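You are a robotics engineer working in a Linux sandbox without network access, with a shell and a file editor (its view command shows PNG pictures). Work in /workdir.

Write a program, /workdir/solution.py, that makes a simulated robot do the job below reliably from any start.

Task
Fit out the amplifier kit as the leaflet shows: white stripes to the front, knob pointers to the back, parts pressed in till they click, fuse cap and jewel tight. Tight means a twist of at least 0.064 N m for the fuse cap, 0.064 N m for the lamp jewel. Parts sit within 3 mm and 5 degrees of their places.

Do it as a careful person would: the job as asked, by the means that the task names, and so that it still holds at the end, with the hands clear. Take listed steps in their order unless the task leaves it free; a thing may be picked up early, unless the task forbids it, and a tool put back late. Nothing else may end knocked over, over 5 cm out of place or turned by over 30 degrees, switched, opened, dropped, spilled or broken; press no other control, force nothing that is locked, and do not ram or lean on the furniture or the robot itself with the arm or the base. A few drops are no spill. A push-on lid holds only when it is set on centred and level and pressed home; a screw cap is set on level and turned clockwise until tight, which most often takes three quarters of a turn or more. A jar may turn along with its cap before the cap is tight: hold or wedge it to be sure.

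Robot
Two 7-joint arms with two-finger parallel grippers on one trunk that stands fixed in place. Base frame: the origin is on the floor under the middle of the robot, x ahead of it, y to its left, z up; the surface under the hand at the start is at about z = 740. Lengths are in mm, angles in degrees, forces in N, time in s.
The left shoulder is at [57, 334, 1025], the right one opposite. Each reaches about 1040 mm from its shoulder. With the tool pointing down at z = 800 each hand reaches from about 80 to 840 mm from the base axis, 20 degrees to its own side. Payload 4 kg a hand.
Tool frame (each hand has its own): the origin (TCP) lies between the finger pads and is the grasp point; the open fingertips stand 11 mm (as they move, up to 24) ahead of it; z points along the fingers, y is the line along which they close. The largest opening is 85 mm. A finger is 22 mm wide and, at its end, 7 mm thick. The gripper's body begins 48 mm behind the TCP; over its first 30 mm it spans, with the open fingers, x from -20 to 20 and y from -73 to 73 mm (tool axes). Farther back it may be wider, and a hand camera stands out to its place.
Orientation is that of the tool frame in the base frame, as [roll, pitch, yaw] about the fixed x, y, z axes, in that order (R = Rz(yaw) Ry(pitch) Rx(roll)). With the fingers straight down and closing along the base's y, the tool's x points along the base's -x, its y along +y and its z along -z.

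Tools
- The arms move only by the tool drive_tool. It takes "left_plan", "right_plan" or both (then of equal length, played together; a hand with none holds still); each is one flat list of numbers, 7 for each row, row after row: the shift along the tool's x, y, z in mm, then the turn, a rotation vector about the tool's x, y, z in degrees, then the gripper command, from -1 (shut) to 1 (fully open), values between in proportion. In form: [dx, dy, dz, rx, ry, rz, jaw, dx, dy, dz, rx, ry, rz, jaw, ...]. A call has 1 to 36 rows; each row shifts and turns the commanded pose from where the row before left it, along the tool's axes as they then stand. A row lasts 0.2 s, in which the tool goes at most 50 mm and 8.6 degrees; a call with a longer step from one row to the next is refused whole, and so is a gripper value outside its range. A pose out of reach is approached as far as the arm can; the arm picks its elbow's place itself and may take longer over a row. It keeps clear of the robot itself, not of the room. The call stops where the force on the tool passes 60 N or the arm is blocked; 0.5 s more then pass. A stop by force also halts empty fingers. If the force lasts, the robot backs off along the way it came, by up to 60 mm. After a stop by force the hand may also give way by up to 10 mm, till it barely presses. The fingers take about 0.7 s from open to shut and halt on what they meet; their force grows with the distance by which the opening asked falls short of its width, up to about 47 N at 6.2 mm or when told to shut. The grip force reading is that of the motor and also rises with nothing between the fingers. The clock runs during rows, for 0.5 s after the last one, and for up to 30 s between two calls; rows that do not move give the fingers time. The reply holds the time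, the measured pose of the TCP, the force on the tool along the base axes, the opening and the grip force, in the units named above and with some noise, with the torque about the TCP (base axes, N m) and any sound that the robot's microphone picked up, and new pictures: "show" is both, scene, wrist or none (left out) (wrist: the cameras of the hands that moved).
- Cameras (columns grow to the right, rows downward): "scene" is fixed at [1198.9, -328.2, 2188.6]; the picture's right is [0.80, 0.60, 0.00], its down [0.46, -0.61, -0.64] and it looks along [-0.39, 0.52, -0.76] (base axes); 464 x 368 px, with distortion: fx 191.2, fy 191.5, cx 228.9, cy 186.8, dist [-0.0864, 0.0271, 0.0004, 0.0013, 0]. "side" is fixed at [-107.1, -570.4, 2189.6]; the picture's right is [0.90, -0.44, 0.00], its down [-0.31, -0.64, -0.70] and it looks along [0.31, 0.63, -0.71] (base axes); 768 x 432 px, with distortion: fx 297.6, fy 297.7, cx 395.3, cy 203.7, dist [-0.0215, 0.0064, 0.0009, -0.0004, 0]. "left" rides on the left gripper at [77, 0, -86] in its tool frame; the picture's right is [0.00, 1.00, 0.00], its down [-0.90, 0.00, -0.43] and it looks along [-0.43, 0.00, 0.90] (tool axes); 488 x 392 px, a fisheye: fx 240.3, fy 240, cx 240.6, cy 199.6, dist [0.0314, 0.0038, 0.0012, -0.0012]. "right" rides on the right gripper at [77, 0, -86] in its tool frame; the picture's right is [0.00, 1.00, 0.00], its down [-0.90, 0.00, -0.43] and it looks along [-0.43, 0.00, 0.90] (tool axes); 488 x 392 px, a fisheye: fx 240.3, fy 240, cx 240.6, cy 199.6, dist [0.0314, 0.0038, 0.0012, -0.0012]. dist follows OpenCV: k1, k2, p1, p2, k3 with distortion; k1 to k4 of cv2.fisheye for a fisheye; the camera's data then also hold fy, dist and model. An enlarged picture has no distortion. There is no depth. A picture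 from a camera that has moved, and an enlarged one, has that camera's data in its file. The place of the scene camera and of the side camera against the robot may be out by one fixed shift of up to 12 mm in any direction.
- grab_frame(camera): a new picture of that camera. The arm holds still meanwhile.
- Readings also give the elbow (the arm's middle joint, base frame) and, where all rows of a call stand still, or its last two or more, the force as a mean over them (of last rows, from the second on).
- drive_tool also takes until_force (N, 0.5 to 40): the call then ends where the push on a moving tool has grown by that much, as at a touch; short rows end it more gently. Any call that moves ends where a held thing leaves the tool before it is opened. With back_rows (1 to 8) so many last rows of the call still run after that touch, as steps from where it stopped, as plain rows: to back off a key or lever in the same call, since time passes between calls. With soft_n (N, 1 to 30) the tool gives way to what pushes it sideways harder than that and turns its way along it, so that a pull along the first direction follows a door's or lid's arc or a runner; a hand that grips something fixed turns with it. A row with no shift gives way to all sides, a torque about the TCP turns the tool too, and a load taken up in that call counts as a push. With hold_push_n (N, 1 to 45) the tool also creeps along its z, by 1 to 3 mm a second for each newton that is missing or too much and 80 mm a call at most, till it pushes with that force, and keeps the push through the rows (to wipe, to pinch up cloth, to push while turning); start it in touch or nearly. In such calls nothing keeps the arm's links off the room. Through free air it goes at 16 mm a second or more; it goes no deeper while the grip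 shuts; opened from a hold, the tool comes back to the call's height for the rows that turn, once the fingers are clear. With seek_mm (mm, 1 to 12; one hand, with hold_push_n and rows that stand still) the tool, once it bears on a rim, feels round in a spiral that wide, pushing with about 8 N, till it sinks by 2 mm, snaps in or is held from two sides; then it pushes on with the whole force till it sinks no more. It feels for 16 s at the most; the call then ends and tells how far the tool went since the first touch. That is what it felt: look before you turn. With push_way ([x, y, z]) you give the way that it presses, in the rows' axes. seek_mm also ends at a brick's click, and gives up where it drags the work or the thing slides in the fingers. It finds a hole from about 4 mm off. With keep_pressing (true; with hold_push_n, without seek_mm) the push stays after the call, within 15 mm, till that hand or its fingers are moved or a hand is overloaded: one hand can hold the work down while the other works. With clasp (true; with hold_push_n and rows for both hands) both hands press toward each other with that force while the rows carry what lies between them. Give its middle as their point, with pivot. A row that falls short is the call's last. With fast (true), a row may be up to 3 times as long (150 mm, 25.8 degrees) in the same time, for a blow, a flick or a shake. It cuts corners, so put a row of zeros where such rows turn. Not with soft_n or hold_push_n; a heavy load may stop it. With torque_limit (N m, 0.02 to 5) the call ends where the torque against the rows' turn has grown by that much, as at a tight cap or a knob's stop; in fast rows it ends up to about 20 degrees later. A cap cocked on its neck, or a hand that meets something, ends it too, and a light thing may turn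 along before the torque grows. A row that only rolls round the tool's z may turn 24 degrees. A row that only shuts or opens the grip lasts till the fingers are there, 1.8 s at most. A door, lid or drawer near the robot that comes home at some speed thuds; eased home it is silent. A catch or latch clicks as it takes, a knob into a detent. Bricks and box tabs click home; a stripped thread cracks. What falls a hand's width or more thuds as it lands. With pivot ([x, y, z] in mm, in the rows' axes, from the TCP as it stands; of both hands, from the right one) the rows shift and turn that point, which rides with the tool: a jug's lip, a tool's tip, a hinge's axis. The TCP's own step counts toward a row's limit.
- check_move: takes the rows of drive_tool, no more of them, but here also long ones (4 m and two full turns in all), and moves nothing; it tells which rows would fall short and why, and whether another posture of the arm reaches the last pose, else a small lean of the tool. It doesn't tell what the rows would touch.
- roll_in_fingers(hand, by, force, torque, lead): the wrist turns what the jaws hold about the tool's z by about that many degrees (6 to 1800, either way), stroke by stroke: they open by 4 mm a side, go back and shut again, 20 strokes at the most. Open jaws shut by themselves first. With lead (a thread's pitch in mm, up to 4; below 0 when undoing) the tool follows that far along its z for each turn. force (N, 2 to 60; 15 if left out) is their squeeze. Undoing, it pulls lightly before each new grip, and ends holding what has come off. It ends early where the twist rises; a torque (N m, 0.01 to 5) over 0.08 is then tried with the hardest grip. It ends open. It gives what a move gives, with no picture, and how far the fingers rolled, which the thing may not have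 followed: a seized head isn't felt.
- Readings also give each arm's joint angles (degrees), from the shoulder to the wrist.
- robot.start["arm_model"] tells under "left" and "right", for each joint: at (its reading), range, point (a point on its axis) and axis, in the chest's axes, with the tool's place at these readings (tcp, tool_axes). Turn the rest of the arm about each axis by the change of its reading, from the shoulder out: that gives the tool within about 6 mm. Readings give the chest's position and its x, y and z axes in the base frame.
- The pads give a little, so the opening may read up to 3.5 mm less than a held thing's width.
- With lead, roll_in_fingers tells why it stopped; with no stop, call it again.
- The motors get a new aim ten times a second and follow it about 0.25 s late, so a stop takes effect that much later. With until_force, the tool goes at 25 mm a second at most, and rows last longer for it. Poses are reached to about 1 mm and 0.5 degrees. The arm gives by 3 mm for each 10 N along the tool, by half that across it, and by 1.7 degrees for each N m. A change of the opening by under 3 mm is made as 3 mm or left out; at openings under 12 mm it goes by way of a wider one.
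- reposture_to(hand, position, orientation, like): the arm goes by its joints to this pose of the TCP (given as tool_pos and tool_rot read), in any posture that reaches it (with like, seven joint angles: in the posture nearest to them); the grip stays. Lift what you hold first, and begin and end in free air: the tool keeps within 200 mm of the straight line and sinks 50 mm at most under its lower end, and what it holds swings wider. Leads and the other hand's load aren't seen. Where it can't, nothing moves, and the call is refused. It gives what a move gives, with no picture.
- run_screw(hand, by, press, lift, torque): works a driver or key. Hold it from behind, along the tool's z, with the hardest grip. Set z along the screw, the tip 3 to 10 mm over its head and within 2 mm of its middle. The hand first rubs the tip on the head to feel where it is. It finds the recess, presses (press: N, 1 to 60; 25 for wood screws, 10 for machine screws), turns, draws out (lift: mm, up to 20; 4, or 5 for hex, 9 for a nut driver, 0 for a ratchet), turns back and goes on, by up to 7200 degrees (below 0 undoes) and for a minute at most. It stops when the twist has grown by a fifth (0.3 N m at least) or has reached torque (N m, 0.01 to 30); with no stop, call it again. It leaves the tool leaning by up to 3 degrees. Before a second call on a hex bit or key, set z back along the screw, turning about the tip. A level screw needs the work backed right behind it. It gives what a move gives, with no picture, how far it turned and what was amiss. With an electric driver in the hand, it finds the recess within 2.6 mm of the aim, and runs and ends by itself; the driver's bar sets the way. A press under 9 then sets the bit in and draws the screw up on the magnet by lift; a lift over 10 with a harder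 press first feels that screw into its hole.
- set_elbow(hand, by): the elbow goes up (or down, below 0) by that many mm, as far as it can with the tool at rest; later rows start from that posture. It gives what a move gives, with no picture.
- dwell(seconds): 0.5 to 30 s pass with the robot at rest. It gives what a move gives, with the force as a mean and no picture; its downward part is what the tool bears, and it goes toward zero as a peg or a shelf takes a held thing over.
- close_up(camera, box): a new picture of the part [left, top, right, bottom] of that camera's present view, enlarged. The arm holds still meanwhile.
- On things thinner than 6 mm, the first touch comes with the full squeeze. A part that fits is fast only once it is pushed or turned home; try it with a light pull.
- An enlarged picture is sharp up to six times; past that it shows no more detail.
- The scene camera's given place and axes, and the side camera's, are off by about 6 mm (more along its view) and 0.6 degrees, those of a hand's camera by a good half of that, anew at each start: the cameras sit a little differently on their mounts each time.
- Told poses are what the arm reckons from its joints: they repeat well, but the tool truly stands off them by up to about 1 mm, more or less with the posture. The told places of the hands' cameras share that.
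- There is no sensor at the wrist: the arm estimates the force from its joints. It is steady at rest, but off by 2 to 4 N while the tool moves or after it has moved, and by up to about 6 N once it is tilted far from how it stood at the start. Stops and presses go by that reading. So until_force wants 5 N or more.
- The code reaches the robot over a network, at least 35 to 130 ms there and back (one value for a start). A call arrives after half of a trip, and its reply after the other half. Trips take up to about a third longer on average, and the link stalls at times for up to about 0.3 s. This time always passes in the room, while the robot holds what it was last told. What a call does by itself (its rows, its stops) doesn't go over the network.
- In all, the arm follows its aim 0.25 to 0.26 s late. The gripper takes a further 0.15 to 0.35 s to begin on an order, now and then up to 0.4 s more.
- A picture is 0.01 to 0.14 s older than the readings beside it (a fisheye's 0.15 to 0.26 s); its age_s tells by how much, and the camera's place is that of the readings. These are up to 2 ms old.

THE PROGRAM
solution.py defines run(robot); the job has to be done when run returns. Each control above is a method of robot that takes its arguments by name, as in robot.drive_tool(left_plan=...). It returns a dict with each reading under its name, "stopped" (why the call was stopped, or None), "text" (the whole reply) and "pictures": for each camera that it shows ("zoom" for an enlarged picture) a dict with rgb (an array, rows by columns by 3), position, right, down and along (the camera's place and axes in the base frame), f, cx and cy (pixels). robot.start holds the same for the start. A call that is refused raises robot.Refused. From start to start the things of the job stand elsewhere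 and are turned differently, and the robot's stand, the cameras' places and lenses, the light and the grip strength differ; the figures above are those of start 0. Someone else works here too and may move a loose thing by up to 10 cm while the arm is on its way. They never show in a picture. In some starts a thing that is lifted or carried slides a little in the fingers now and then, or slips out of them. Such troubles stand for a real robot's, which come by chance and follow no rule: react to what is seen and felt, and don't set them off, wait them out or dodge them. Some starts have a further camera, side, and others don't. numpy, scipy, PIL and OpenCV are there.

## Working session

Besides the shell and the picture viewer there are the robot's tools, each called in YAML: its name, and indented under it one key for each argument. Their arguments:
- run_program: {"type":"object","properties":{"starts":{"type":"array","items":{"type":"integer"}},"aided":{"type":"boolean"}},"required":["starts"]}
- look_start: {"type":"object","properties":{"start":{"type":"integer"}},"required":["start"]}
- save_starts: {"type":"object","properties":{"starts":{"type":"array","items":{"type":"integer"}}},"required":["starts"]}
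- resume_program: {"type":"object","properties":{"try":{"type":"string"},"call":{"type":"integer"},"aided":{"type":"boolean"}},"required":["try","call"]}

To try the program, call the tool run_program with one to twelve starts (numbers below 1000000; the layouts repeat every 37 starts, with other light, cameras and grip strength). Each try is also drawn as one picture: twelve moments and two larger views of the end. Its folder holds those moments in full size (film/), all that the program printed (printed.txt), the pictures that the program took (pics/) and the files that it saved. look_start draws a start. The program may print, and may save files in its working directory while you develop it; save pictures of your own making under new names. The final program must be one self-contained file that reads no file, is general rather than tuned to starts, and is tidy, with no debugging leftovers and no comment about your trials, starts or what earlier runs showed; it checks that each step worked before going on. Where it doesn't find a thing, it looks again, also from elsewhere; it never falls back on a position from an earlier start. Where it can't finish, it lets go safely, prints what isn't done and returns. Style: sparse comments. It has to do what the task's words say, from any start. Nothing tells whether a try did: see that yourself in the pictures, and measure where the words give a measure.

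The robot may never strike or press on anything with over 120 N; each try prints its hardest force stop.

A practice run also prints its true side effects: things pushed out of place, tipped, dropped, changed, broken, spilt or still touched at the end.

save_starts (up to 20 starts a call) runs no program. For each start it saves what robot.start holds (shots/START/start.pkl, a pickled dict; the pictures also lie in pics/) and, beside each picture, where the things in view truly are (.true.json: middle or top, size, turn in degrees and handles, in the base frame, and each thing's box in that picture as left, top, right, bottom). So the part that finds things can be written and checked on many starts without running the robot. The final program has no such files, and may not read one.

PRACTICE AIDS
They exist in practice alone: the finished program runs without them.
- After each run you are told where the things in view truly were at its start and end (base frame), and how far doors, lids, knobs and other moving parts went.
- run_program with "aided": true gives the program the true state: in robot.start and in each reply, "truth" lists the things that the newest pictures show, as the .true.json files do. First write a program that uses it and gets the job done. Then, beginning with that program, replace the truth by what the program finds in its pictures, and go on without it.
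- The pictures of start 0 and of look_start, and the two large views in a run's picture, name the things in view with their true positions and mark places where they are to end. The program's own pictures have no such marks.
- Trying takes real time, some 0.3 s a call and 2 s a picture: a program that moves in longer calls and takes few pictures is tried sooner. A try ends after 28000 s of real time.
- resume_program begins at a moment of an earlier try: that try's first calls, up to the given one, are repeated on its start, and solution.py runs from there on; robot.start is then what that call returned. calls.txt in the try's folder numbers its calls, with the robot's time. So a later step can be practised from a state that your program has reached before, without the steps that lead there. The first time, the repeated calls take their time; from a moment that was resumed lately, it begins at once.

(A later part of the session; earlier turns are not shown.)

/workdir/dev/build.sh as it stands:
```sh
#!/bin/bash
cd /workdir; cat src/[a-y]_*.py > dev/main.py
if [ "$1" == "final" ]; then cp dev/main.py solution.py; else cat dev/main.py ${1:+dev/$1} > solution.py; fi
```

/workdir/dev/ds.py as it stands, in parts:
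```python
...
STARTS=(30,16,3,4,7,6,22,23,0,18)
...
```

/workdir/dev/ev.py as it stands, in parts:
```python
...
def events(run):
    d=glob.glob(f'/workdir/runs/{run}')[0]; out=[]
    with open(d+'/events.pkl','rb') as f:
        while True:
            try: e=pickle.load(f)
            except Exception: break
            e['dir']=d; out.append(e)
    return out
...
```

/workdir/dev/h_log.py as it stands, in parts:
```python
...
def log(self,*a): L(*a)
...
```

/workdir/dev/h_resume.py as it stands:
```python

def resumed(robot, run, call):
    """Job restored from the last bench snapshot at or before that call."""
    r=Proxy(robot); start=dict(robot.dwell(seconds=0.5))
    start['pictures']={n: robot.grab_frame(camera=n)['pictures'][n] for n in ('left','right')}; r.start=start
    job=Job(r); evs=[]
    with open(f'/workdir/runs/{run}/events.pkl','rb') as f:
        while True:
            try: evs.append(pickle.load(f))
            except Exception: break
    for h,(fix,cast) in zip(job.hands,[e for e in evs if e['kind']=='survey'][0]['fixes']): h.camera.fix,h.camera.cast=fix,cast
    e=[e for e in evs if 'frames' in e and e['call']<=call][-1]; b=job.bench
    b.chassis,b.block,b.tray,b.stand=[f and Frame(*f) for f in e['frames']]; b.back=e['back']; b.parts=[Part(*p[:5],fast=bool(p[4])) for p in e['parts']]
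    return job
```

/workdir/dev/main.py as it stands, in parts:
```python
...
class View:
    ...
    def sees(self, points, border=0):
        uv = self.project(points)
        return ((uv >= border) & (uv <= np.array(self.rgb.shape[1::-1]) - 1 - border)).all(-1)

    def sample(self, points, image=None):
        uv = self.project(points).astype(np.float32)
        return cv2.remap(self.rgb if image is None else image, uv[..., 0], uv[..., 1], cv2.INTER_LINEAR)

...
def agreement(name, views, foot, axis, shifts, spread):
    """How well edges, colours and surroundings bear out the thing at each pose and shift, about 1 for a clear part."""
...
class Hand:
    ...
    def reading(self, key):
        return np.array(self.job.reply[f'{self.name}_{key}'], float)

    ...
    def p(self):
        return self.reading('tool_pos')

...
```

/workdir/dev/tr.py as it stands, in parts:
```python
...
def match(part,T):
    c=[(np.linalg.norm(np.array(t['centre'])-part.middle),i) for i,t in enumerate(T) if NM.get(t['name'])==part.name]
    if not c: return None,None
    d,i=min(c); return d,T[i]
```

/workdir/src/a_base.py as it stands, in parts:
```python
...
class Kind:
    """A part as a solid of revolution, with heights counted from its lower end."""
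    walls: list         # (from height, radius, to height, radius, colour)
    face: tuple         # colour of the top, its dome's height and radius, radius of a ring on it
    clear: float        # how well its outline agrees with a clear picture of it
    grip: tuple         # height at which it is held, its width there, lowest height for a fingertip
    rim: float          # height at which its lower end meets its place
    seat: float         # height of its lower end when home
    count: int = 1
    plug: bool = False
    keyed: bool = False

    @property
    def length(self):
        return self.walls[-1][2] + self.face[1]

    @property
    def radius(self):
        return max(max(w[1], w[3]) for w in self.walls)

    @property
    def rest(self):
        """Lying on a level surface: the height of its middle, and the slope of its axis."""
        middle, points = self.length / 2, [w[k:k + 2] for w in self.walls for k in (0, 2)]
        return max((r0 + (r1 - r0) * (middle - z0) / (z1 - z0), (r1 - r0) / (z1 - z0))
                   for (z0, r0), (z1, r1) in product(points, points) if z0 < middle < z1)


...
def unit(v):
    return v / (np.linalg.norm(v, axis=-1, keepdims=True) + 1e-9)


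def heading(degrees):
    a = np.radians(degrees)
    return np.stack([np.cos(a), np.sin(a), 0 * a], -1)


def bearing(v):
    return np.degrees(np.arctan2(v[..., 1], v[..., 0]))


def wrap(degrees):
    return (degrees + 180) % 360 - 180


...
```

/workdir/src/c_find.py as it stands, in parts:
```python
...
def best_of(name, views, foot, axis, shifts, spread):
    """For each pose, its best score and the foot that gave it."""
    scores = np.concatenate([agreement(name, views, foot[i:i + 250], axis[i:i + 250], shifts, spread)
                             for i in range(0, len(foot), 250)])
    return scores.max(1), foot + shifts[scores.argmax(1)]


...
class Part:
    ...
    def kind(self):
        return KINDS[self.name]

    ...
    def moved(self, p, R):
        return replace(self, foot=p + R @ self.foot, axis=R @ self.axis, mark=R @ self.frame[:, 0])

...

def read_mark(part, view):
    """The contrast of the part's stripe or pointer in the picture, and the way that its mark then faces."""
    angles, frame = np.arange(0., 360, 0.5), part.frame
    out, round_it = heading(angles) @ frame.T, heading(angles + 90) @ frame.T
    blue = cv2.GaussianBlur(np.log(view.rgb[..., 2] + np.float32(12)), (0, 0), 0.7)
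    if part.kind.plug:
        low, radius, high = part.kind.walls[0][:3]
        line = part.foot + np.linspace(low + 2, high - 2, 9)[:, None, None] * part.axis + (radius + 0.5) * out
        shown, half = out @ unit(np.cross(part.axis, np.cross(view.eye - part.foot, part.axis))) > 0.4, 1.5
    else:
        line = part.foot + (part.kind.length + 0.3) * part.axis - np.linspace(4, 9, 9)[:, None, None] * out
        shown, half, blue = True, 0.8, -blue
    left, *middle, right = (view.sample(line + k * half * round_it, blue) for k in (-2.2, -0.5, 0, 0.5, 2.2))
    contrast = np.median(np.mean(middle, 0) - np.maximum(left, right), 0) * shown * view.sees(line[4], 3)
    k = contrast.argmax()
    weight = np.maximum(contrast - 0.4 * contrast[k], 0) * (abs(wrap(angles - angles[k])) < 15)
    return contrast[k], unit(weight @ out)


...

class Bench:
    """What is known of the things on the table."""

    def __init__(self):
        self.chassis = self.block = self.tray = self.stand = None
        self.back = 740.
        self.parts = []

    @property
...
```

```bash
cd /workdir
grep -h "heard\|pop\|crack\|thud" runs/026*/log.txt | grep -o " [a-z, ]* the force\|w [0-9.]* [a-z, ]*" | sed 's/w [0-9.]* //' | cut -c1-30 | sort | uniq -c; cat dev/t10.py dev/mk.py dev/t11.py dev/ds.py dev/tr.py dev/mont.py dev/draw.py
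```

```text
      1 pop 
from mk import *
import collections
S=np.arange(-26,26,0.1)
def lateral(p,v):
    return unit(np.cross(p.axis,v.eye-p.foot))
def soft(p,v):
    d=np.arange(-2.5,2.51,0.1); y=lateral(p,v)
    sc=agreement(p.name,[v],p.foot[None],p.axis[None],np.outer(d,y),0.7)[0]
    w=np.maximum(sc-0.8*sc.max(),0); return replace(p,foot=p.foot+y*(w@d)/w.sum())
def sym(p,v):
    z0,r,z1=p.kind.walls[0][:3]; hs=np.linspace(z0+1.5,z1+(12 if p.name in('capacitor','output') else -3),16)
    a=cv2.GaussianBlur(np.log(unrolled(p,v,hs,r,S)+12.),(0,0),2.5,sigmaY=1.5)
    G=np.sqrt(np.linalg.norm(np.gradient(a,axis=1),axis=2)).mean(0)
    c=np.arange(-2.5,2.51,.05); w=np.arange(r-1.2,r+3,0.1)
    A,B=np.interp(c[:,None]-w,S,G),np.interp(c[:,None]+w,S,G); A=A-A.mean(1,keepdims=True); B=B-B.mean(1,keepdims=True)
    sc=(A*B).sum(1); return replace(p,foot=p.foot+lateral(p,v)*c[(sc*np.exp(-c**2/8)).argmax()])
def strips(p,v):
    z0,r,z1=p.kind.walls[0][:3]; hs=np.linspace(z0+1.5,z1-3,12)
    a=cv2.GaussianBlur(np.log(unrolled(p,v,hs,r,S)+12.),(0,0),2,sigmaY=1)
    G=np.median(np.linalg.norm(np.gradient(a,axis=1),axis=2),0)
    cw=grid(np.arange(-2,2.01,.05),r+np.arange(-0.6,0.21,.05)); sc=np.interp(cw[:,0]-cw[:,1],S,G)*np.interp(cw[:,0]+cw[:,1],S,G)*np.exp(-cw[:,0]**2/4)
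    return replace(p,foot=p.foot+lateral(p,v)*cw[sc.argmax(),0])
R=collections.defaultdict(list)
for s,e,p,yaw in data():
    if p.name=='knob': continue
    v=view(e); off=wrap(yaw-bearing(v.eye-p.foot))
    if abs(off)>55: continue
    row=[]
    for f in (lambda p,v:p,soft,sym,strips):
        c,m=read_mark(f(p,v),v); row.append(wrap(bearing(m)-yaw) if c>0.28 else np.nan)
    R[{'took':'hold'}.get(e['kind'],e['kind']),int(abs(off)//14)*14].append(row+[off])
for k in sorted(R):
    a=np.array(R[k]); print(k,len(a),'miss',np.isnan(a).sum(0)[:4],'rms',np.sqrt(np.nanmean(a**2,0))[:4].round(1),'max',np.nanmax(abs(a),0)[:4].round(1),'bias*sign',np.nanmean(a*np.sign(a[:,4:]),0)[:4].round(1))
from ds import *
def unrolled(part,view,heights,radius,across):
    high=(view.eye-part.foot)@part.axis; out=view.eye-part.foot-high*part.axis; far=np.linalg.norm(out); x=out/far; y=np.cross(part.axis,x)
    beta=np.arcsin(across/far); ray=-np.cos(beta)[:,None]*x+np.sin(beta)[:,None]*y
    pts=part.foot+out+ray*(far*np.cos(beta)-np.sqrt(np.maximum(radius**2-across**2,0)))[:,None]
    return view.sample(pts+heights[:,None,None]*part.axis)
def data():
    import os
    if os.path.exists('mk.pkl'): return pickle.load(open('mk.pkl','rb'))
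    out=[]
    for s in STARTS:
        for e in events(f'026_start{s}'):
            if e['kind'] in('took','hold'): v=e['views'][-1]; p=part(e['held']).moved(v['p'],v['R'])
            elif e['kind']=='mark': p=part(e['part'])
            elif e['kind']=='reach': p=part(e['part'])
            else: continue
            d,t=match(p,e['truth'])
            if t is None or d>20 or not p.kind.keyed or not p.upright or t['tilt']>5: continue
            dz=t['centre'][2]-p.middle[2]; q=replace(p,foot=p.foot+p.axis*(dz if abs(dz)>1.5 else 0))
            out.append((s,dict(dir=e['dir'],views=e['views'][-1:],kind=e['kind'],call=e['call']),q,t['yaw']-90.))
    pickle.dump(out,open('mk.pkl','wb')); return out
if __name__=='__main__':
    import collections; W=collections.defaultdict(list); S=np.arange(-26,26,0.1)
    for s,e,p,yaw in data():
        if p.name=='knob' or e['kind'] not in('mark','hold'): continue
        v=view(e); off=wrap(yaw-bearing(v.eye-p.foot))
        if abs(off)>25: continue
        for k,(z0,r,z1,r1,c) in enumerate(p.kind.walls[:2]):
            if r!=r1: continue
            a=np.log(unrolled(p,v,np.linspace(z0+2,min(z1-2,z0+16),12),r,S)+12.).mean(0)
            G=np.linalg.norm(np.gradient(cv2.GaussianBlur(a,(1,0),0,sigmaY=2),axis=0),axis=1)
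            cw=grid(np.arange(-2,2.01,.05),r+np.arange(-1.2,1.2,.05)); sc=np.interp(cw[:,0]-cw[:,1],S,G)*np.interp(cw[:,0]+cw[:,1],S,G)
            W[p.name,k,e['kind']].append(cw[sc.argmax()])
    for k in sorted(W): print(k,len(W[k]),np.percentile(np.array(W[k])[:,1],[20,50,80]))
from ds import *
ims=[];n=0
for run,e,h,p,t in held_set():
    if p.name!='knob' or e['kind']!='hold': continue
    n+=1
    if n%3: continue
    v=view(e); a=v.plan(p.foot+18*p.axis,16,0.16,bearing(p.mark)+90)[::-1]; a=np.clip((a/255.)**0.6*270,0,255).astype(np.uint8)
    cv2.putText(a,f"{run[9:]} {e['call']}",(2,14),0,0.5,(255,255,0)); ims.append(a)
mont(ims[:27],9,200)
from ev import *
STARTS=(30,16,3,4,7,6,22,23,0,18)
def held_set(runs=None):
    for run in runs or [f'026_start{s}' for s in STARTS]:
        for e in events(run):
            if e['kind'] in('took','hold'):
                v=e['views'][-1]; h=part(e['held']); p=h.moved(v['p'],v['R']); d,t=match(p,e['truth'])
                yield run,e,h,p,(t if t is not None and d<25 else None)
import numpy as np
from scipy.spatial.transform import Rotation
NM={'rectifier valve':'rectifier','output valve':'output','plug-in capacitor':'capacitor','preamp valve':'preamp','valve shield':'shield','mains fuse':'fuse','control knob':'knob','fuse cap':'cap','lamp jewel':'jewel'}
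def match(part,T):
    c=[(np.linalg.norm(np.array(t['centre'])-part.middle),i) for i,t in enumerate(T) if NM.get(t['name'])==part.name]
    if not c: return None,None
    d,i=min(c); return d,T[i]
import cv2,numpy as np,pickle
def mont(ims,cols,size=488,out='/workdir/dev/a.png',flip=False,gain=1.0):
    t=[]
    for a in ims:
        if flip: a=a[::-1,::-1]
        h,w=a.shape[:2]; s=size/max(h,w)
        b=cv2.resize(np.ascontiguousarray(a),(int(w*s),int(h*s)),interpolation=cv2.INTER_CUBIC if s>1 else cv2.INTER_AREA)
        if b.ndim==2: b=np.dstack([b]*3)
        c=np.zeros((size,size,3),np.uint8); c[:b.shape[0],:b.shape[1]]=np.clip(b*gain,0,255); t.append(c)
    while len(t)%cols: t.append(np.zeros_like(t[0]))
    a=np.vstack([np.hstack(t[i:i+cols]) for i in range(0,len(t),cols)])
    cv2.imwrite(out,a[...,::-1])
def load(f):
    return [list(s['pictures'].values())[0] for s in pickle.load(open(f,'rb'))]
import numpy as np, cv2
from main import *
def draw(view, items, scale=1, gain=None):
    im=view.rgb.astype(float); im=np.clip(im*(gain or 215/np.percentile(im,99)),0,255).astype(np.uint8)
    im=cv2.resize(im,None,fx=scale,fy=scale,interpolation=cv2.INTER_CUBIC)
    for it in items:
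        name,foot,axis=it[:3]
        P,l,w=outline(name,view,np.array([foot],float),np.array([axis],float)); uv=(view.project(P[0])+0.5)*scale-0.5
        for (x,y),b,ww in zip(uv,l[0],w[0].sum(-1)):
            if ww<=1e-4: continue
            if b<BINS:
                a=b*np.pi/BINS; d=np.array([-np.sin(a),np.cos(a)])*2.5
                cv2.line(im,tuple(((np.r_[x,y]-d)*16).astype(int).tolist()),tuple(((np.r_[x,y]+d)*16).astype(int).tolist()),(0,255,255),1,cv2.LINE_AA,4)
            else: cv2.circle(im,(int(x),int(y)),1,(255,0,255),-1)
        if len(it)>3:
            x,y=(view.project(np.array(foot,float))+0.5)*scale; cv2.putText(im,it[3],(int(x)-20,int(y)-8),0,0.4,(255,255,0),1,cv2.LINE_AA)
    return im
```

```bash
cd /workdir; grep -B6 -A3 " pop" runs/026*/log.txt | cut -c1-190; python - <<'EOF'
import re
s=open('/workdir/src/c_find.py').read()
a=s.index('def read_mark(part, view):'); b=s.index('class Bench:')
new='''def centroid(values, weights, cut):
    weights = np.maximum(weights - cut * weights.max(-1, keepdims=True), 0) + 1e-9
    return weights @ values / weights.sum(-1)


def centred(part, view):
    """The part, shifted across the line of sight to where the picture shows it."""
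    shifts = np.outer(np.arange(-2.5, 2.55, 0.1), unit(np.cross(part.axis, view.eye - part.foot)))
    scores = agreement(part.name, [view], part.foot[None], part.axis[None], shifts, 0.7)[0]
    return replace(part, foot=part.foot + centroid(shifts, scores, 0.8))


def read_mark(part, view):
    """The contrast of the part's stripe or pointer in the picture, and the way that its mark then faces."""
    part, angles = centred(part, view), np.arange(0., 360, 0.5)
    out, round_it = heading(angles) @ part.frame.T, heading(angles + 90) @ part.frame.T
    blue = cv2.GaussianBlur(np.log(view.rgb[..., 2] + np.float32(12)), (0, 0), 0.7)
    if part.kind.plug:
        low, radius, high = part.kind.walls[0][:3]
        line = part.foot + np.linspace(low + 2, high - 2, 9)[:, None, None] * part.axis + (radius + 0.4) * out
        shown, half = out @ unit(np.cross(part.axis, np.cross(view.eye - part.foot, part.axis))) > 0.4, 1.5
    else:
        line = part.top - np.linspace(4, 9, 9)[:, None, None] * out
        shown, half, blue = True, 1., -blue
    left, *middle, right = (view.sample(line + k * half * round_it, blue) for k in (-2.2, -0.5, 0, 0.5, 2.2))
    contrast = np.median(np.mean(middle, 0) - np.maximum(left, right), 0) * shown * view.sees(line[4], 3)
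    k = contrast.argmax()
    mark = unit(centroid(out, contrast * (abs(wrap(angles - angles[k])) < 15), 0.4))
    if part.name == 'knob':
        radii, across = np.arange(1.5, 8.1, 0.25), np.arange(-5, 5.05, 0.1)
        bar = np.interp(abs(across[30:-30]), (0, 0.8, 1.4, 2), (1, 1, -1.3, -1.3)).astype(np.float32)
        for _ in range(2):
            side = np.cross(part.axis, mark)
            strip = view.sample(part.top - radii[:, None, None] * mark + across[:, None] * side, blue)
            middles = centroid(across[20:-20], cv2.matchTemplate(strip, bar[None] - bar.mean(), cv2.TM_CCORR), 0.5)
            mark = unit(mark - theilslopes(middles, radii)[0] * side)
    return contrast[k], mark


def clear_mark(part, views, within=50):
    """The way that the part's mark faces, if a picture shows it plainly; a stripe, `within` degrees of head on."""
    found = []
    for view in views:
        contrast, mark = read_mark(part, view)
        aside = abs(wrap(bearing(mark) - bearing(view.eye - part.foot))) * part.kind.plug
        if contrast > 0.28 and aside < within:
            found.append((aside - contrast, mark))
    return min(found, key=lambda reading: reading[0])[1] if found else None


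'''
s=s[:a]+new+s[b:]
s=s.replace('''    @property
    def frame(self):
        """Its axes''','''    @property
    def top(self):
        return self.foot + self.axis * self.kind.length

    @property
    def frame(self):
        """Its axes''')
s=s.replace('''    scores = np.concatenate([agreement(name, views, foot[i:i + 250], axis[i:i + 250], shifts, spread)
                             for i in range(0, len(foot), 250)])''','''    n = 10000 // len(shifts)
    scores = np.concatenate([agreement(name, views, foot[i:i + n], axis[i:i + n], shifts, spread)
                             for i in range(0, len(foot), n)])''')
open('/workdir/src/c_find.py','w').write(s)
s=open('/workdir/src/a_base.py').read()
s=s.replace("from scipy.spatial.transform import Rotation\n","from scipy.spatial.transform import Rotation\nfrom scipy.stats import theilslopes\n")
open('/workdir/src/a_base.py','w').write(s)
EOF
dev/build.sh h_log.py; cd dev; cat > t16.py <<'EOF'
from ds import *
import collections
# knob pointer: chain of readings per knob (reach -> took -> hold -> hold -> put), with truth where there is one
for s in STARTS:
    row=''
    for e in events(f'026_start{s}'):
        k=e['kind']
        if k in('took','hold'): v=e['views'][-1]; p=part(e['held']).moved(v['p'],v['R'])
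        elif k=='reach': p=part(e['part'])
        elif k=='put': p=part(e['goal'])
        else: continue
        if p.name!='knob': continue
        v=view(e); c,m=read_mark(p,v); d,t=match(p,e['truth'])
        if k=='reach': print(s,row) if row else 0; row=''
        row+=f" {k[0]}:{c:.2f} tool {bearing(m@v.R):6.1f}" if k!='put' else f" put {c:.2f} {bearing(m):.1f}"
        if t is not None and d<8: row+=f"[{wrap(bearing(m)-t['yaw']+90):.1f}]"
    print(s,row)
EOF
python t16.py
```

```text
runs/026_start23/log.txt- 406  633.1  mark capacitor True 1 err [-0.3  0.6 -1.2] tilt 0/0 dyaw -1
runs/026_start23/log.txt- 412  639.8   reach capacitor 0.98 moved [-0.4  0.3  0. ] err [-0.7  0.9 -1.2] tilt 0/0 dyaw -1
runs/026_start23/log.txt- 418  649.0   took w 32.8 off -1.5 err [-0.7  0.4  0.5] tilt 0/0 dyaw -1
runs/026_start23/log.txt- 419  651.4    drive hold_=25 [789.6 134.7 856.1] F [-11.7   1.4  25. ] w 32.8  
runs/026_start23/log.txt- 420  653.6    drive hold_=35 [789.2 134.9 854. ] F [-18.7   3.9  35. ] w 32.8 snap 
runs/026_start23/log.txt- 421  655.9 LEG ('preamp', -90, -4) L [ 0. 17.] spin 340.0 cost 1 home
runs/026_start23/log.txt: 423  662.1    drive [629.7 413.5 828. ] F [ 0.8 -0.7  0.1] w 35.2 pop 
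runs/026_start23/log.txt- 427  665.8   reach preamp 1.06 moved [0.6 0.2 0. ] err [0.8 0.1 0.5] tilt 0/0 dyaw 2
runs/026_start23/log.txt- 433  674.6   took w 26.8 off -3.0 err [-0.8  0.  -0.6] tilt 0/0 dyaw 2
runs/026_start23/log.txt- 436  679.4   hold w 26.8 True slide 1.0 was err [-0.5 -0.1 -0.4] tilt 0/0 dyaw 2 | now err [-0.5 -0.1 -1.4] tilt 0/0 dyaw -1
30  r:0.97 tool    3.6
30  r:0.94 tool    0.5 t:0.43 tool    0.3 h:0.35 tool    0.7 h:0.44 tool    0.6 put 0.70 176.3
30  r:1.00 tool   41.3[-0.4] t:0.79 tool   41.5[0.6] h:0.42 tool   41.1[1.1] h:0.57 tool   41.7[-0.1] put 0.93 172.4[0.4]
30  r:1.14 tool  -44.6 t:0.92 tool  -44.4 h:0.31 tool  -44.1 h:0.39 tool  -43.6 put 1.26 179.1
30  r:1.00 tool   -1.9 t:0.57 tool   -2.9 h:0.47 tool   -2.7 h:0.42 tool   -2.8 put 0.79 175.6
16  r:0.93 tool    0.7 t:0.32 tool   -0.4 h:0.38 tool    0.1 h:0.38 tool    0.1 put 0.64 179.6
16  r:0.94 tool   36.5[-0.1] t:0.74 tool   36.8[-0.4] h:0.42 tool   39.8[1.0] h:0.61 tool   41.0[-0.7] put 1.11 -172.1[-0.1]
16  r:1.08 tool  -45.4 t:0.82 tool  -45.2 h:0.27 tool  -45.6 h:0.29 tool  -43.5 put 1.14 174.6
16  r:0.61 tool    8.5 t:0.27 tool   12.0
16  r:0.99 tool    0.4 t:0.88 tool   -0.1 h:0.47 tool    0.3 h:0.43 tool    0.1 put 0.74 171.0
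3  r:1.11 tool  -25.1 t:0.70 tool  -25.1 h:0.42 tool  -25.2 h:0.44 tool  -24.2 put 0.80 -166.0
3  r:1.08 tool -127.1[0.0] t:0.92 tool -127.9[0.7] h:0.67 tool -127.3[-0.1] h:0.85 tool -127.7[0.1] put 1.05 -171.7[0.3]
3  r:1.11 tool  -42.4 t:0.79 tool  -42.7 h:0.74 tool  -42.5 h:0.49 tool  -42.5 put 0.99 -168.9
3  r:1.06 tool  -13.7 t:0.50 tool  -13.5 h:0.96 tool  -13.4 h:0.99 tool  -13.5 put 1.10 -163.4
4  r:0.97 tool    5.7
4  r:0.94 tool    2.9 t:0.42 tool    3.6 h:0.33 tool    3.3 h:0.28 tool    4.3 put 0.69 172.2
4  r:0.86 tool   33.6[0.2] t:0.48 tool   33.1[0.5] h:0.42 tool   33.6[0.4] h:0.69 tool   33.1[0.1] put 0.80 176.0[0.0]
4  r:0.99 tool   -0.9
4  r:0.98 tool   -0.6 t:0.85 tool   -0.7 h:0.47 tool  -14.3 h:0.38 tool  -14.4 put 0.83 178.6
4  r:0.97 tool   -0.6 t:0.73 tool   -0.3 h:0.49 tool   -0.3 h:0.45 tool   -0.9 put 0.82 177.1
7  r:1.19 tool  -32.8 t:0.81 tool  -32.7 h:0.42 tool  -32.6 h:0.31 tool  -33.0 put 0.70 45.0
7  r:0.95 tool   43.9[0.2] t:0.79 tool   44.3[0.3] h:0.62 tool   44.0[0.9] h:0.40 tool   43.7[0.4] put 1.28 53.1[0.1]
7  r:1.11 tool  -46.1[0.0] t:0.88 tool  -45.7[-0.2] h:0.23 tool  -45.5[-0.0] h:0.23 tool  -45.4[-0.6] put 0.41 52.5[-0.5]
7  r:0.84 tool   10.0[-0.1] t:0.33 tool   14.3[1.6]
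7  r:0.54 tool   49.2 t:0.24 tool   48.7 h:0.65 tool   48.3 h:0.71 tool   48.3 put 1.19 52.2
6  r:0.81 tool   -0.1 t:0.40 tool   -0.3 h:0.45 tool    0.3 h:0.03 tool    8.4 h:0.01 tool  107.0 h:0.03 tool  -34.3 h:0.47 tool  -96.7 h:0.01 tool -135.8 h:0.12 tool -113.7 h:0.04 tool  146.0 h:0.02 tool  116.2 h:0.02 tool -154.7 h:0.02 tool  -96.8
6  r:0.57 tool   -2.4 t:0.47 tool   -2.6 h:0.44 tool  -13.3 h:0.85 tool  -13.4 put 0.91 -11.5
6  r:1.00 tool   42.3[0.3] t:0.86 tool   42.5[0.6] h:0.40 tool   43.0[-0.7] h:0.27 tool   41.8[1.0] put 0.91 1.1[0.1]
6  r:0.67 tool    8.9[-0.1] t:0.59 tool    9.9[-0.6]
6  r:1.12 tool  -44.5 t:0.81 tool  -44.8 h:0.19 tool  -43.6 h:0.21 tool  -44.0 put 0.56 -10.9
6  r:0.70 tool    9.5 t:0.77 tool   11.9
6  r:1.02 tool   -1.8 t:0.91 tool   -2.7 h:0.35 tool   -2.2 h:0.67 tool   -2.1 put 0.83 -11.1
22  r:0.96 tool    6.7 t:0.56 tool    6.8 h:0.97 tool    6.8 h:0.75 tool    7.2 put 1.23 -174.1
22  r:1.16 tool -135.8[-0.2] t:0.97 tool -136.4[0.0] h:0.96 tool -136.5[0.5] h:0.83 tool -136.1[-0.3] put 1.23 177.2[-0.8]
22  r:1.00 tool   -0.6 t:0.94 tool   -1.1 h:0.88 tool   -0.6 h:0.88 tool   -0.6 put 1.07 -170.9
22  r:1.13 tool  -44.0 t:0.81 tool  -44.3 h:0.72 tool  -44.3 h:0.79 tool  -44.3 put 1.21 -173.8
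23  r:0.95 tool    1.7 t:0.44 tool    2.2 h:0.28 tool    6.8 h:0.22 tool    1.8 put 0.77 -92.4
23  r:0.45 tool   10.5 t:0.07 tool   13.1
23  r:0.98 tool   44.9[-0.4] t:0.76 tool   44.6[-0.6] h:0.35 tool   43.7[0.7] h:0.25 tool   45.8[-1.1] put 0.68 -82.2[-0.2]
23  r:0.46 tool    9.4[-0.4] t:0.16 tool   10.3[-0.6]
23  r:0.03 tool   56.8
23  r:1.04 tool  -13.3 t:0.79 tool  -14.1 h:0.87 tool   -9.3 h:0.99 tool  -14.0 put 1.03 -94.2
23  r:0.98 tool  -14.6[-0.6] t:0.72 tool  -14.3[-0.6] h:1.15 tool  -14.3[0.2] h:1.17 tool  -14.0[-0.1] put 1.15 -92.5[-0.5]
0  r:0.98 tool   -2.6 t:0.36 tool   -3.0 h:0.36 tool   -3.1 h:0.35 tool   -3.0 put 1.24 -171.4
0  r:0.95 tool   35.2[-0.4] t:0.42 tool   34.9[-0.1] h:0.38 tool   38.9[0.3] h:0.32 tool   39.2[0.0] put 1.07 176.0[0.0]
0  r:1.14 tool   10.6[0.2] t:0.93 tool   14.2[-0.4]
0  r:0.98 tool  -18.3[-0.2] t:0.66 tool  -17.8[-0.2] h:0.40 tool  -17.9[0.4] h:0.75 tool  -17.7[-0.5] put 1.09 174.5[-0.5]
0  r:1.01 tool    0.7 t:0.95 tool    0.3 h:0.81 tool    0.7 h:0.74 tool    0.7 put 0.88 177.1
18  r:0.23 tool    4.8
18  r:1.04 tool  -18.2 t:0.35 tool  -18.9 h:1.06 tool  -16.0 h:1.06 tool  -16.0 put 1.21 91.3
18  r:0.75 tool  -16.2[-5.0]
18  r:1.13 tool  117.1[0.3] t:0.44 tool  117.5[-0.1] h:0.86 tool  117.5[-0.5] h:0.87 tool  117.4[0.4] put 1.03 80.7[-0.3]
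18  r:1.21 tool  -40.5[3.6]
18  r:1.19 tool  -39.5[-0.1] t:1.07 tool  -39.6[-0.0] h:0.71 tool  -39.7[-0.1] h:0.44 tool  -39.9[-0.0] put 0.76 73.0[0.0]
18  r:0.27 tool   30.6
18  r:0.98 tool   -5.7 t:0.81 tool   -6.2 h:0.56 tool   -9.8 h:0.49 tool  -10.0 put 1.07 85.8
```

```bash
cd /workdir; sed -n '/^ 3[6-9][0-9] /p;/^ 4[0-2][0-9] /p' runs/026_start23/log.txt | cut -c1-170; cd dev; python - <<'EOF'
from ev import *
E=events('026_start23')
for e in E:
    for t in e['truth']:
        if 'capacitor' in t['name'] and abs(t['centre'][1]-135)<20 and e['call']>395 and e['call']<700: print(e['call'],t['centre'],t['yaw'],t['tilt'],[ (u['centre'],u['yaw']) for u in e['truth'] if 'chassis' in u['name']])
EOF
```

```text
 362  576.6    drive until=8 [470.9 148.9 857.5] F [-0.2  1.2  2.4] w 32.8  the force on the tool changed by as much as w
 362  576.6   set_in True off [-0.3  0.2  0.1]
 363  576.6   hold w 32.8 True slide 1.0 was err [-0.7  0.9  1.1] tilt 0/0 dyaw -0 | now err [-0.7  0.9  0.1] tilt 0/0 dyaw 4
 365  580.3    drive hold_=25 [471.  148.5 857.3] F [-6.   2.9 24.2] w 32.8  
 366  582.5    drive hold_=35 [470.6 148.7 856.1] F [-8.3  3.9 33.3] w 32.8 snap 
 373  590.7   put capacitor True err [ 0.   0.7 -0.2] tilt 0/0 dyaw 3 679
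 373  590.7 LEG ('capacitor', 160, -8) L [-20.  20.] spin 45.0 cost 7 home
 379  598.6   reach capacitor 0.78 moved [-0.3  0.3  0. ] err [-0.2  0.2  0.5] tilt 0/0 dyaw -1
 385  607.5   took w 32.4 off -3.5 err [-0.2  0.3 -0.9] tilt 0/0 dyaw -1
 391  615.8   hold w 32.4 False slide 0.7 was err [-0.4 -0.2 -1. ] tilt 1/0 dyaw -2 | now err [-0.1 -0.2 -1.7] tilt 1/0 dyaw -2
 392  615.8   aim [-0.42  0.21]
 397  624.3   set_in True off [0.  0.1 2.2]
 398  624.3   hold w 32.4 False slide 1.0 was err [-0.8 -0.2 -1.3] tilt 0/0 dyaw -1 | now err [-0.4 -0.2 -2.2] tilt 0/0 dyaw -1
 403  630.1   put capacitor False err [-0.3  0.6 -1.2] tilt 0/0 dyaw -2 721
 406  633.1  mark capacitor True 1 err [-0.3  0.6 -1.2] tilt 0/0 dyaw -1
 412  639.8   reach capacitor 0.98 moved [-0.4  0.3  0. ] err [-0.7  0.9 -1.2] tilt 0/0 dyaw -1
 418  649.0   took w 32.8 off -1.5 err [-0.7  0.4  0.5] tilt 0/0 dyaw -1
 419  651.4    drive hold_=25 [789.6 134.7 856.1] F [-11.7   1.4  25. ] w 32.8  
 420  653.6    drive hold_=35 [789.2 134.9 854. ] F [-18.7   3.9  35. ] w 32.8 snap 
 421  655.9 LEG ('preamp', -90, -4) L [ 0. 17.] spin 340.0 cost 1 home
 423  662.1    drive [629.7 413.5 828. ] F [ 0.8 -0.7  0.1] w 35.2 pop 
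 427  665.8   reach preamp 1.06 moved [0.6 0.2 0. ] err [0.8 0.1 0.5] tilt 0/0 dyaw 2
398 [471.0, 148.0, 835.0] -6.0 0 [([631.0, 150.0, 799.0], -2.0)]
398 [791.0, 134.0, 836.0] -1.0 0 [([631.0, 150.0, 799.0], -2.0)]
403 [471.0, 148.0, 835.0] -6.0 0 [([631.0, 150.0, 799.0], -2.0)]
403 [791.0, 134.0, 836.0] -1.0 0 [([631.0, 150.0, 799.0], -2.0)]
406 [471.0, 148.0, 835.0] -6.0 0 [([631.0, 150.0, 799.0], -2.0)]
406 [791.0, 134.0, 836.0] -1.0 0 [([631.0, 150.0, 799.0], -2.0)]
412 [471.0, 148.0, 835.0] -6.0 0 [([631.0, 150.0, 799.0], -2.0)]
412 [791.0, 134.0, 836.0] -1.0 0 [([631.0, 150.0, 799.0], -2.0)]
418 [471.0, 148.0, 835.0] -6.0 0 [([631.0, 150.0, 799.0], -2.0)]
418 [791.0, 135.0, 836.0] -1.0 0 [([631.0, 150.0, 799.0], -2.0)]
421 [471.0, 148.0, 835.0] -6.0 0 [([631.0, 150.0, 799.0], -2.0)]
421 [791.0, 135.0, 836.0] -1.0 0 [([631.0, 150.0, 799.0], -2.0)]
427 [471.0, 148.0, 835.0] -6.0 0 [([631.0, 150.0, 799.0], -2.0)]
427 [791.0, 135.0, 836.0] -11.0 0 [([631.0, 150.0, 799.0], -2.0)]
433 [471.0, 148.0, 835.0] -6.0 0 [([631.0, 150.0, 799.0], -2.0)]
433 [791.0, 135.0, 836.0] -11.0 0 [([631.0, 150.0, 799.0], -2.0)]
436 [471.0, 148.0, 835.0] -6.0 0 [([631.0, 150.0, 799.0], -2.0)]
436 [791.0, 135.0, 836.0] -11.0 0 [([631.0, 150.0, 799.0], -2.0)]
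437 [471.0, 148.0, 835.0] -6.0 0 [([631.0, 150.0, 799.0], -2.0)]
437 [791.0, 135.0, 836.0] -11.0 0 [([631.0, 150.0, 799.0], -2.0)]
443 [471.0, 148.0, 835.0] -6.0 0 [([631.0, 150.0, 799.0], -2.0)]
443 [791.0, 135.0, 836.0] -11.0 0 [([631.0, 150.0, 799.0], -2.0)]
452 [471.0, 148.0, 835.0] -6.0 0 [([631.0, 150.0, 799.0], -2.0)]
452 [791.0, 135.0, 836.0] -11.0 0 [([631.0, 150.0, 799.0], -2.0)]
458 [471.0, 148.0, 835.0] -6.0 0 [([631.0, 150.0, 799.0], -2.0)]
458 [791.0, 135.0, 836.0] -11.0 0 [([631.0, 150.0, 799.0], -2.0)]
458 [471.0, 148.0, 835.0] -6.0 0 [([631.0, 150.0, 799.0], -2.0)]
458 [791.0, 135.0, 836.0] -11.0 0 [([631.0, 150.0, 799.0], -2.0)]
464 [471.0, 148.0, 835.0] -6.0 0 [([631.0, 150.0, 799.0], -2.0)]
464 [791.0, 135.0, 836.0] -11.0 0 [([631.0, 150.0, 799.0], -2.0)]
470 [471.0, 148.0, 835.0] -6.0 0 [([631.0, 150.0, 799.0], -2.0)]
470 [791.0, 135.0, 836.0] -11.0 0 [([631.0, 150.0, 799.0], -2.0)]
476 [471.0, 148.0, 835.0] -6.0 0 [([631.0, 150.0, 799.0], -2.0)]
476 [791.0, 135.0, 836.0] -11.0 0 [([631.0, 150.0, 799.0], -2.0)]
477 [471.0, 148.0, 835.0] -6.0 0 [([631.0, 150.0, 799.0], -2.0)]
477 [791.0, 135.0, 836.0] -11.0 0 [([631.0, 150.0, 799.0], -2.0)]
483 [471.0, 148.0, 835.0] -6.0 0 [([631.0, 150.0, 799.0], -2.0)]
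483 [791.0, 135.0, 836.0] -11.0 0 [([631.0, 150.0, 799.0], -2.0)]
490 [471.0, 148.0, 835.0] -6.0 0 [([631.0, 150.0, 799.0], -2.0)]
490 [791.0, 135.0, 836.0] -11.0 0 [([631.0, 150.0, 799.0], -2.0)]
490 [471.0, 148.0, 835.0] -6.0 0 [([631.0, 150.0, 799.0], -2.0)]
490 [791.0, 135.0, 836.0] -11.0 0 [([631.0, 150.0, 799.0], -2.0)]
496 [471.0, 148.0, 835.0] -6.0 0 [([631.0, 150.0, 799.0], -2.0)]
496 [791.0, 135.0, 836.0] -11.0 0 [([631.0, 150.0, 799.0], -2.0)]
502 [471.0, 148.0, 835.0] -6.0 0 [([631.0, 150.0, 799.0], -2.0)]
502 [791.0, 135.0, 836.0] -11.0 0 [([631.0, 150.0, 799.0], -2.0)]
508 [471.0, 148.0, 835.0] -6.0 0 [([631.0, 150.0, 799.0], -2.0)]
508 [791.0, 135.0, 836.0] -11.0 0 [([631.0, 150.0, 799.0], -2.0)]
509 [471.0, 148.0, 835.0] -6.0 0 [([631.0, 150.0, 799.0], -2.0)]
509 [791.0, 135.0, 836.0] -11.0 0 [([631.0, 150.0, 799.0], -2.0)]
515 [471.0, 148.0, 835.0] -6.0 0 [([631.0, 150.0, 799.0], -2.0)]
515 [791.0, 135.0, 836.0] -11.0 0 [([631.0, 150.0, 799.0], -2.0)]
524 [471.0, 148.0, 835.0] -6.0 0 [([631.0, 150.0, 799.0], -2.0)]
524 [791.0, 135.0, 836.0] -11.0 0 [([631.0, 150.0, 799.0], -2.0)]
524 [471.0, 148.0, 835.0] -6.0 0 [([631.0, 150.0, 799.0], -2.0)]
524 [791.0, 135.0, 836.0] -11.0 0 [([631.0, 150.0, 799.0], -2.0)]
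530 [471.0, 148.0, 835.0] -6.0 0 [([631.0, 150.0, 799.0], -2.0)]
530 [791.0, 135.0, 836.0] -11.0 0 [([631.0, 150.0, 799.0], -2.0)]
536 [471.0, 148.0, 835.0] -6.0 0 [([631.0, 150.0, 799.0], -2.0)]
536 [791.0, 135.0, 836.0] -11.0 0 [([631.0, 150.0, 799.0], -2.0)]
543 [471.0, 148.0, 835.0] -6.0 0 [([631.0, 150.0, 799.0], -2.0)]
543 [791.0, 135.0, 836.0] -11.0 0 [([631.0, 150.0, 799.0], -2.0)]
544 [471.0, 148.0, 835.0] -6.0 0 [([631.0, 150.0, 799.0], -2.0)]
544 [791.0, 135.0, 836.0] -11.0 0 [([631.0, 150.0, 799.0], -2.0)]
550 [471.0, 148.0, 835.0] -6.0 0 [([631.0, 150.0, 799.0], -2.0)]
550 [791.0, 135.0, 836.0] -11.0 0 [([631.0, 150.0, 799.0], -2.0)]
560 [471.0, 148.0, 835.0] -6.0 0 [([631.0, 150.0, 799.0], -2.0)]
560 [791.0, 135.0, 836.0] -11.0 0 [([631.0, 150.0, 799.0], -2.0)]
560 [471.0, 148.0, 835.0] -6.0 0 [([631.0, 150.0, 799.0], -2.0)]
560 [791.0, 135.0, 836.0] -11.0 0 [([631.0, 150.0, 799.0], -2.0)]
572 [471.0, 148.0, 835.0] -6.0 0 [([631.0, 150.0, 799.0], -2.0)]
572 [791.0, 135.0, 836.0] -11.0 0 [([631.0, 150.0, 799.0], -2.0)]
578 [471.0, 148.0, 835.0] -6.0 0 [([631.0, 150.0, 799.0], -2.0)]
578 [791.0, 135.0, 836.0] -11.0 0 [([631.0, 150.0, 799.0], -2.0)]
584 [471.0, 148.0, 835.0] -6.0 0 [([631.0, 150.0, 799.0], -2.0)]
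584 [791.0, 135.0, 836.0] -11.0 0 [([631.0, 150.0, 799.0], -2.0)]
585 [471.0, 148.0, 835.0] -6.0 0 [([631.0, 150.0, 799.0], -2.0)]
585 [791.0, 135.0, 836.0] -11.0 0 [([631.0, 150.0, 799.0], -2.0)]
597 [471.0, 148.0, 835.0] -6.0 0 [([631.0, 150.0, 799.0], -2.0)]
597 [791.0, 135.0, 836.0] -11.0 0 [([631.0, 150.0, 799.0], -2.0)]
597 [471.0, 148.0, 835.0] -6.0 0 [([631.0, 150.0, 799.0], -2.0)]
597 [791.0, 135.0, 836.0] -11.0 0 [([631.0, 150.0, 799.0], -2.0)]
603 [471.0, 148.0, 835.0] -6.0 0 [([631.0, 150.0, 799.0], -2.0)]
603 [791.0, 135.0, 836.0] -11.0 0 [([631.0, 150.0, 799.0], -2.0)]
609 [471.0, 148.0, 835.0] -6.0 0 [([631.0, 150.0, 799.0], -2.0)]
609 [791.0, 135.0, 836.0] -11.0 0 [([631.0, 150.0, 799.0], -2.0)]
615 [471.0, 148.0, 835.0] -6.0 0 [([631.0, 150.0, 799.0], -2.0)]
615 [791.0, 135.0, 836.0] -11.0 0 [([631.0, 150.0, 799.0], -2.0)]
616 [471.0, 148.0, 835.0] -6.0 0 [([631.0, 150.0, 799.0], -2.0)]
616 [791.0, 135.0, 836.0] -11.0 0 [([631.0, 150.0, 799.0], -2.0)]
630 [471.0, 148.0, 835.0] -6.0 0 [([631.0, 150.0, 799.0], -2.0)]
630 [791.0, 135.0, 836.0] -11.0 0 [([631.0, 150.0, 799.0], -2.0)]
630 [471.0, 148.0, 835.0] -6.0 0 [([631.0, 150.0, 799.0], -2.0)]
630 [791.0, 135.0, 836.0] -11.0 0 [([631.0, 150.0, 799.0], -2.0)]
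636 [471.0, 148.0, 835.0] -6.0 0 [([631.0, 150.0, 799.0], -2.0)]
636 [791.0, 135.0, 836.0] -11.0 0 [([631.0, 150.0, 799.0], -2.0)]
642 [471.0, 148.0, 835.0] -6.0 0 [([631.0, 150.0, 799.0], -2.0)]
642 [791.0, 135.0, 836.0] -11.0 0 [([631.0, 150.0, 799.0], -2.0)]
648 [471.0, 148.0, 835.0] -6.0 0 [([631.0, 150.0, 799.0], -2.0)]
648 [791.0, 135.0, 836.0] -11.0 0 [([631.0, 150.0, 799.0], -2.0)]
649 [471.0, 148.0, 835.0] -6.0 0 [([631.0, 150.0, 799.0], -2.0)]
649 [791.0, 135.0, 836.0] -11.0 0 [([631.0, 150.0, 799.0], -2.0)]
662 [471.0, 148.0, 835.0] -6.0 0 [([631.0, 150.0, 799.0], -2.0)]
662 [791.0, 135.0, 836.0] -11.0 0 [([631.0, 150.0, 799.0], -2.0)]
662 [471.0, 148.0, 835.0] -6.0 0 [([631.0, 150.0, 799.0], -2.0)]
662 [791.0, 135.0, 836.0] -11.0 0 [([631.0, 150.0, 799.0], -2.0)]
668 [471.0, 148.0, 835.0] -6.0 0 [([631.0, 150.0, 799.0], -2.0)]
668 [791.0, 135.0, 836.0] -11.0 0 [([631.0, 150.0, 799.0], -2.0)]
674 [471.0, 148.0, 835.0] -6.0 0 [([631.0, 150.0, 799.0], -2.0)]
674 [791.0, 135.0, 836.0] -11.0 0 [([631.0, 150.0, 799.0], -2.0)]
680 [471.0, 148.0, 835.0] -6.0 0 [([631.0, 150.0, 799.0], -2.0)]
680 [791.0, 135.0, 836.0] -11.0 0 [([631.0, 150.0, 799.0], -2.0)]
681 [471.0, 148.0, 835.0] -6.0 0 [([631.0, 150.0, 799.0], -2.0)]
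681 [791.0, 135.0, 836.0] -11.0 0 [([631.0, 150.0, 799.0], -2.0)]
694 [471.0, 148.0, 835.0] -6.0 0 [([631.0, 150.0, 799.0], -2.0)]
694 [791.0, 135.0, 836.0] -11.0 0 [([631.0, 150.0, 799.0], -2.0)]
694 [471.0, 148.0, 835.0] -6.0 0 [([631.0, 150.0, 799.0], -2.0)]
694 [791.0, 135.0, 836.0] -11.0 0 [([631.0, 150.0, 799.0], -2.0)]
```

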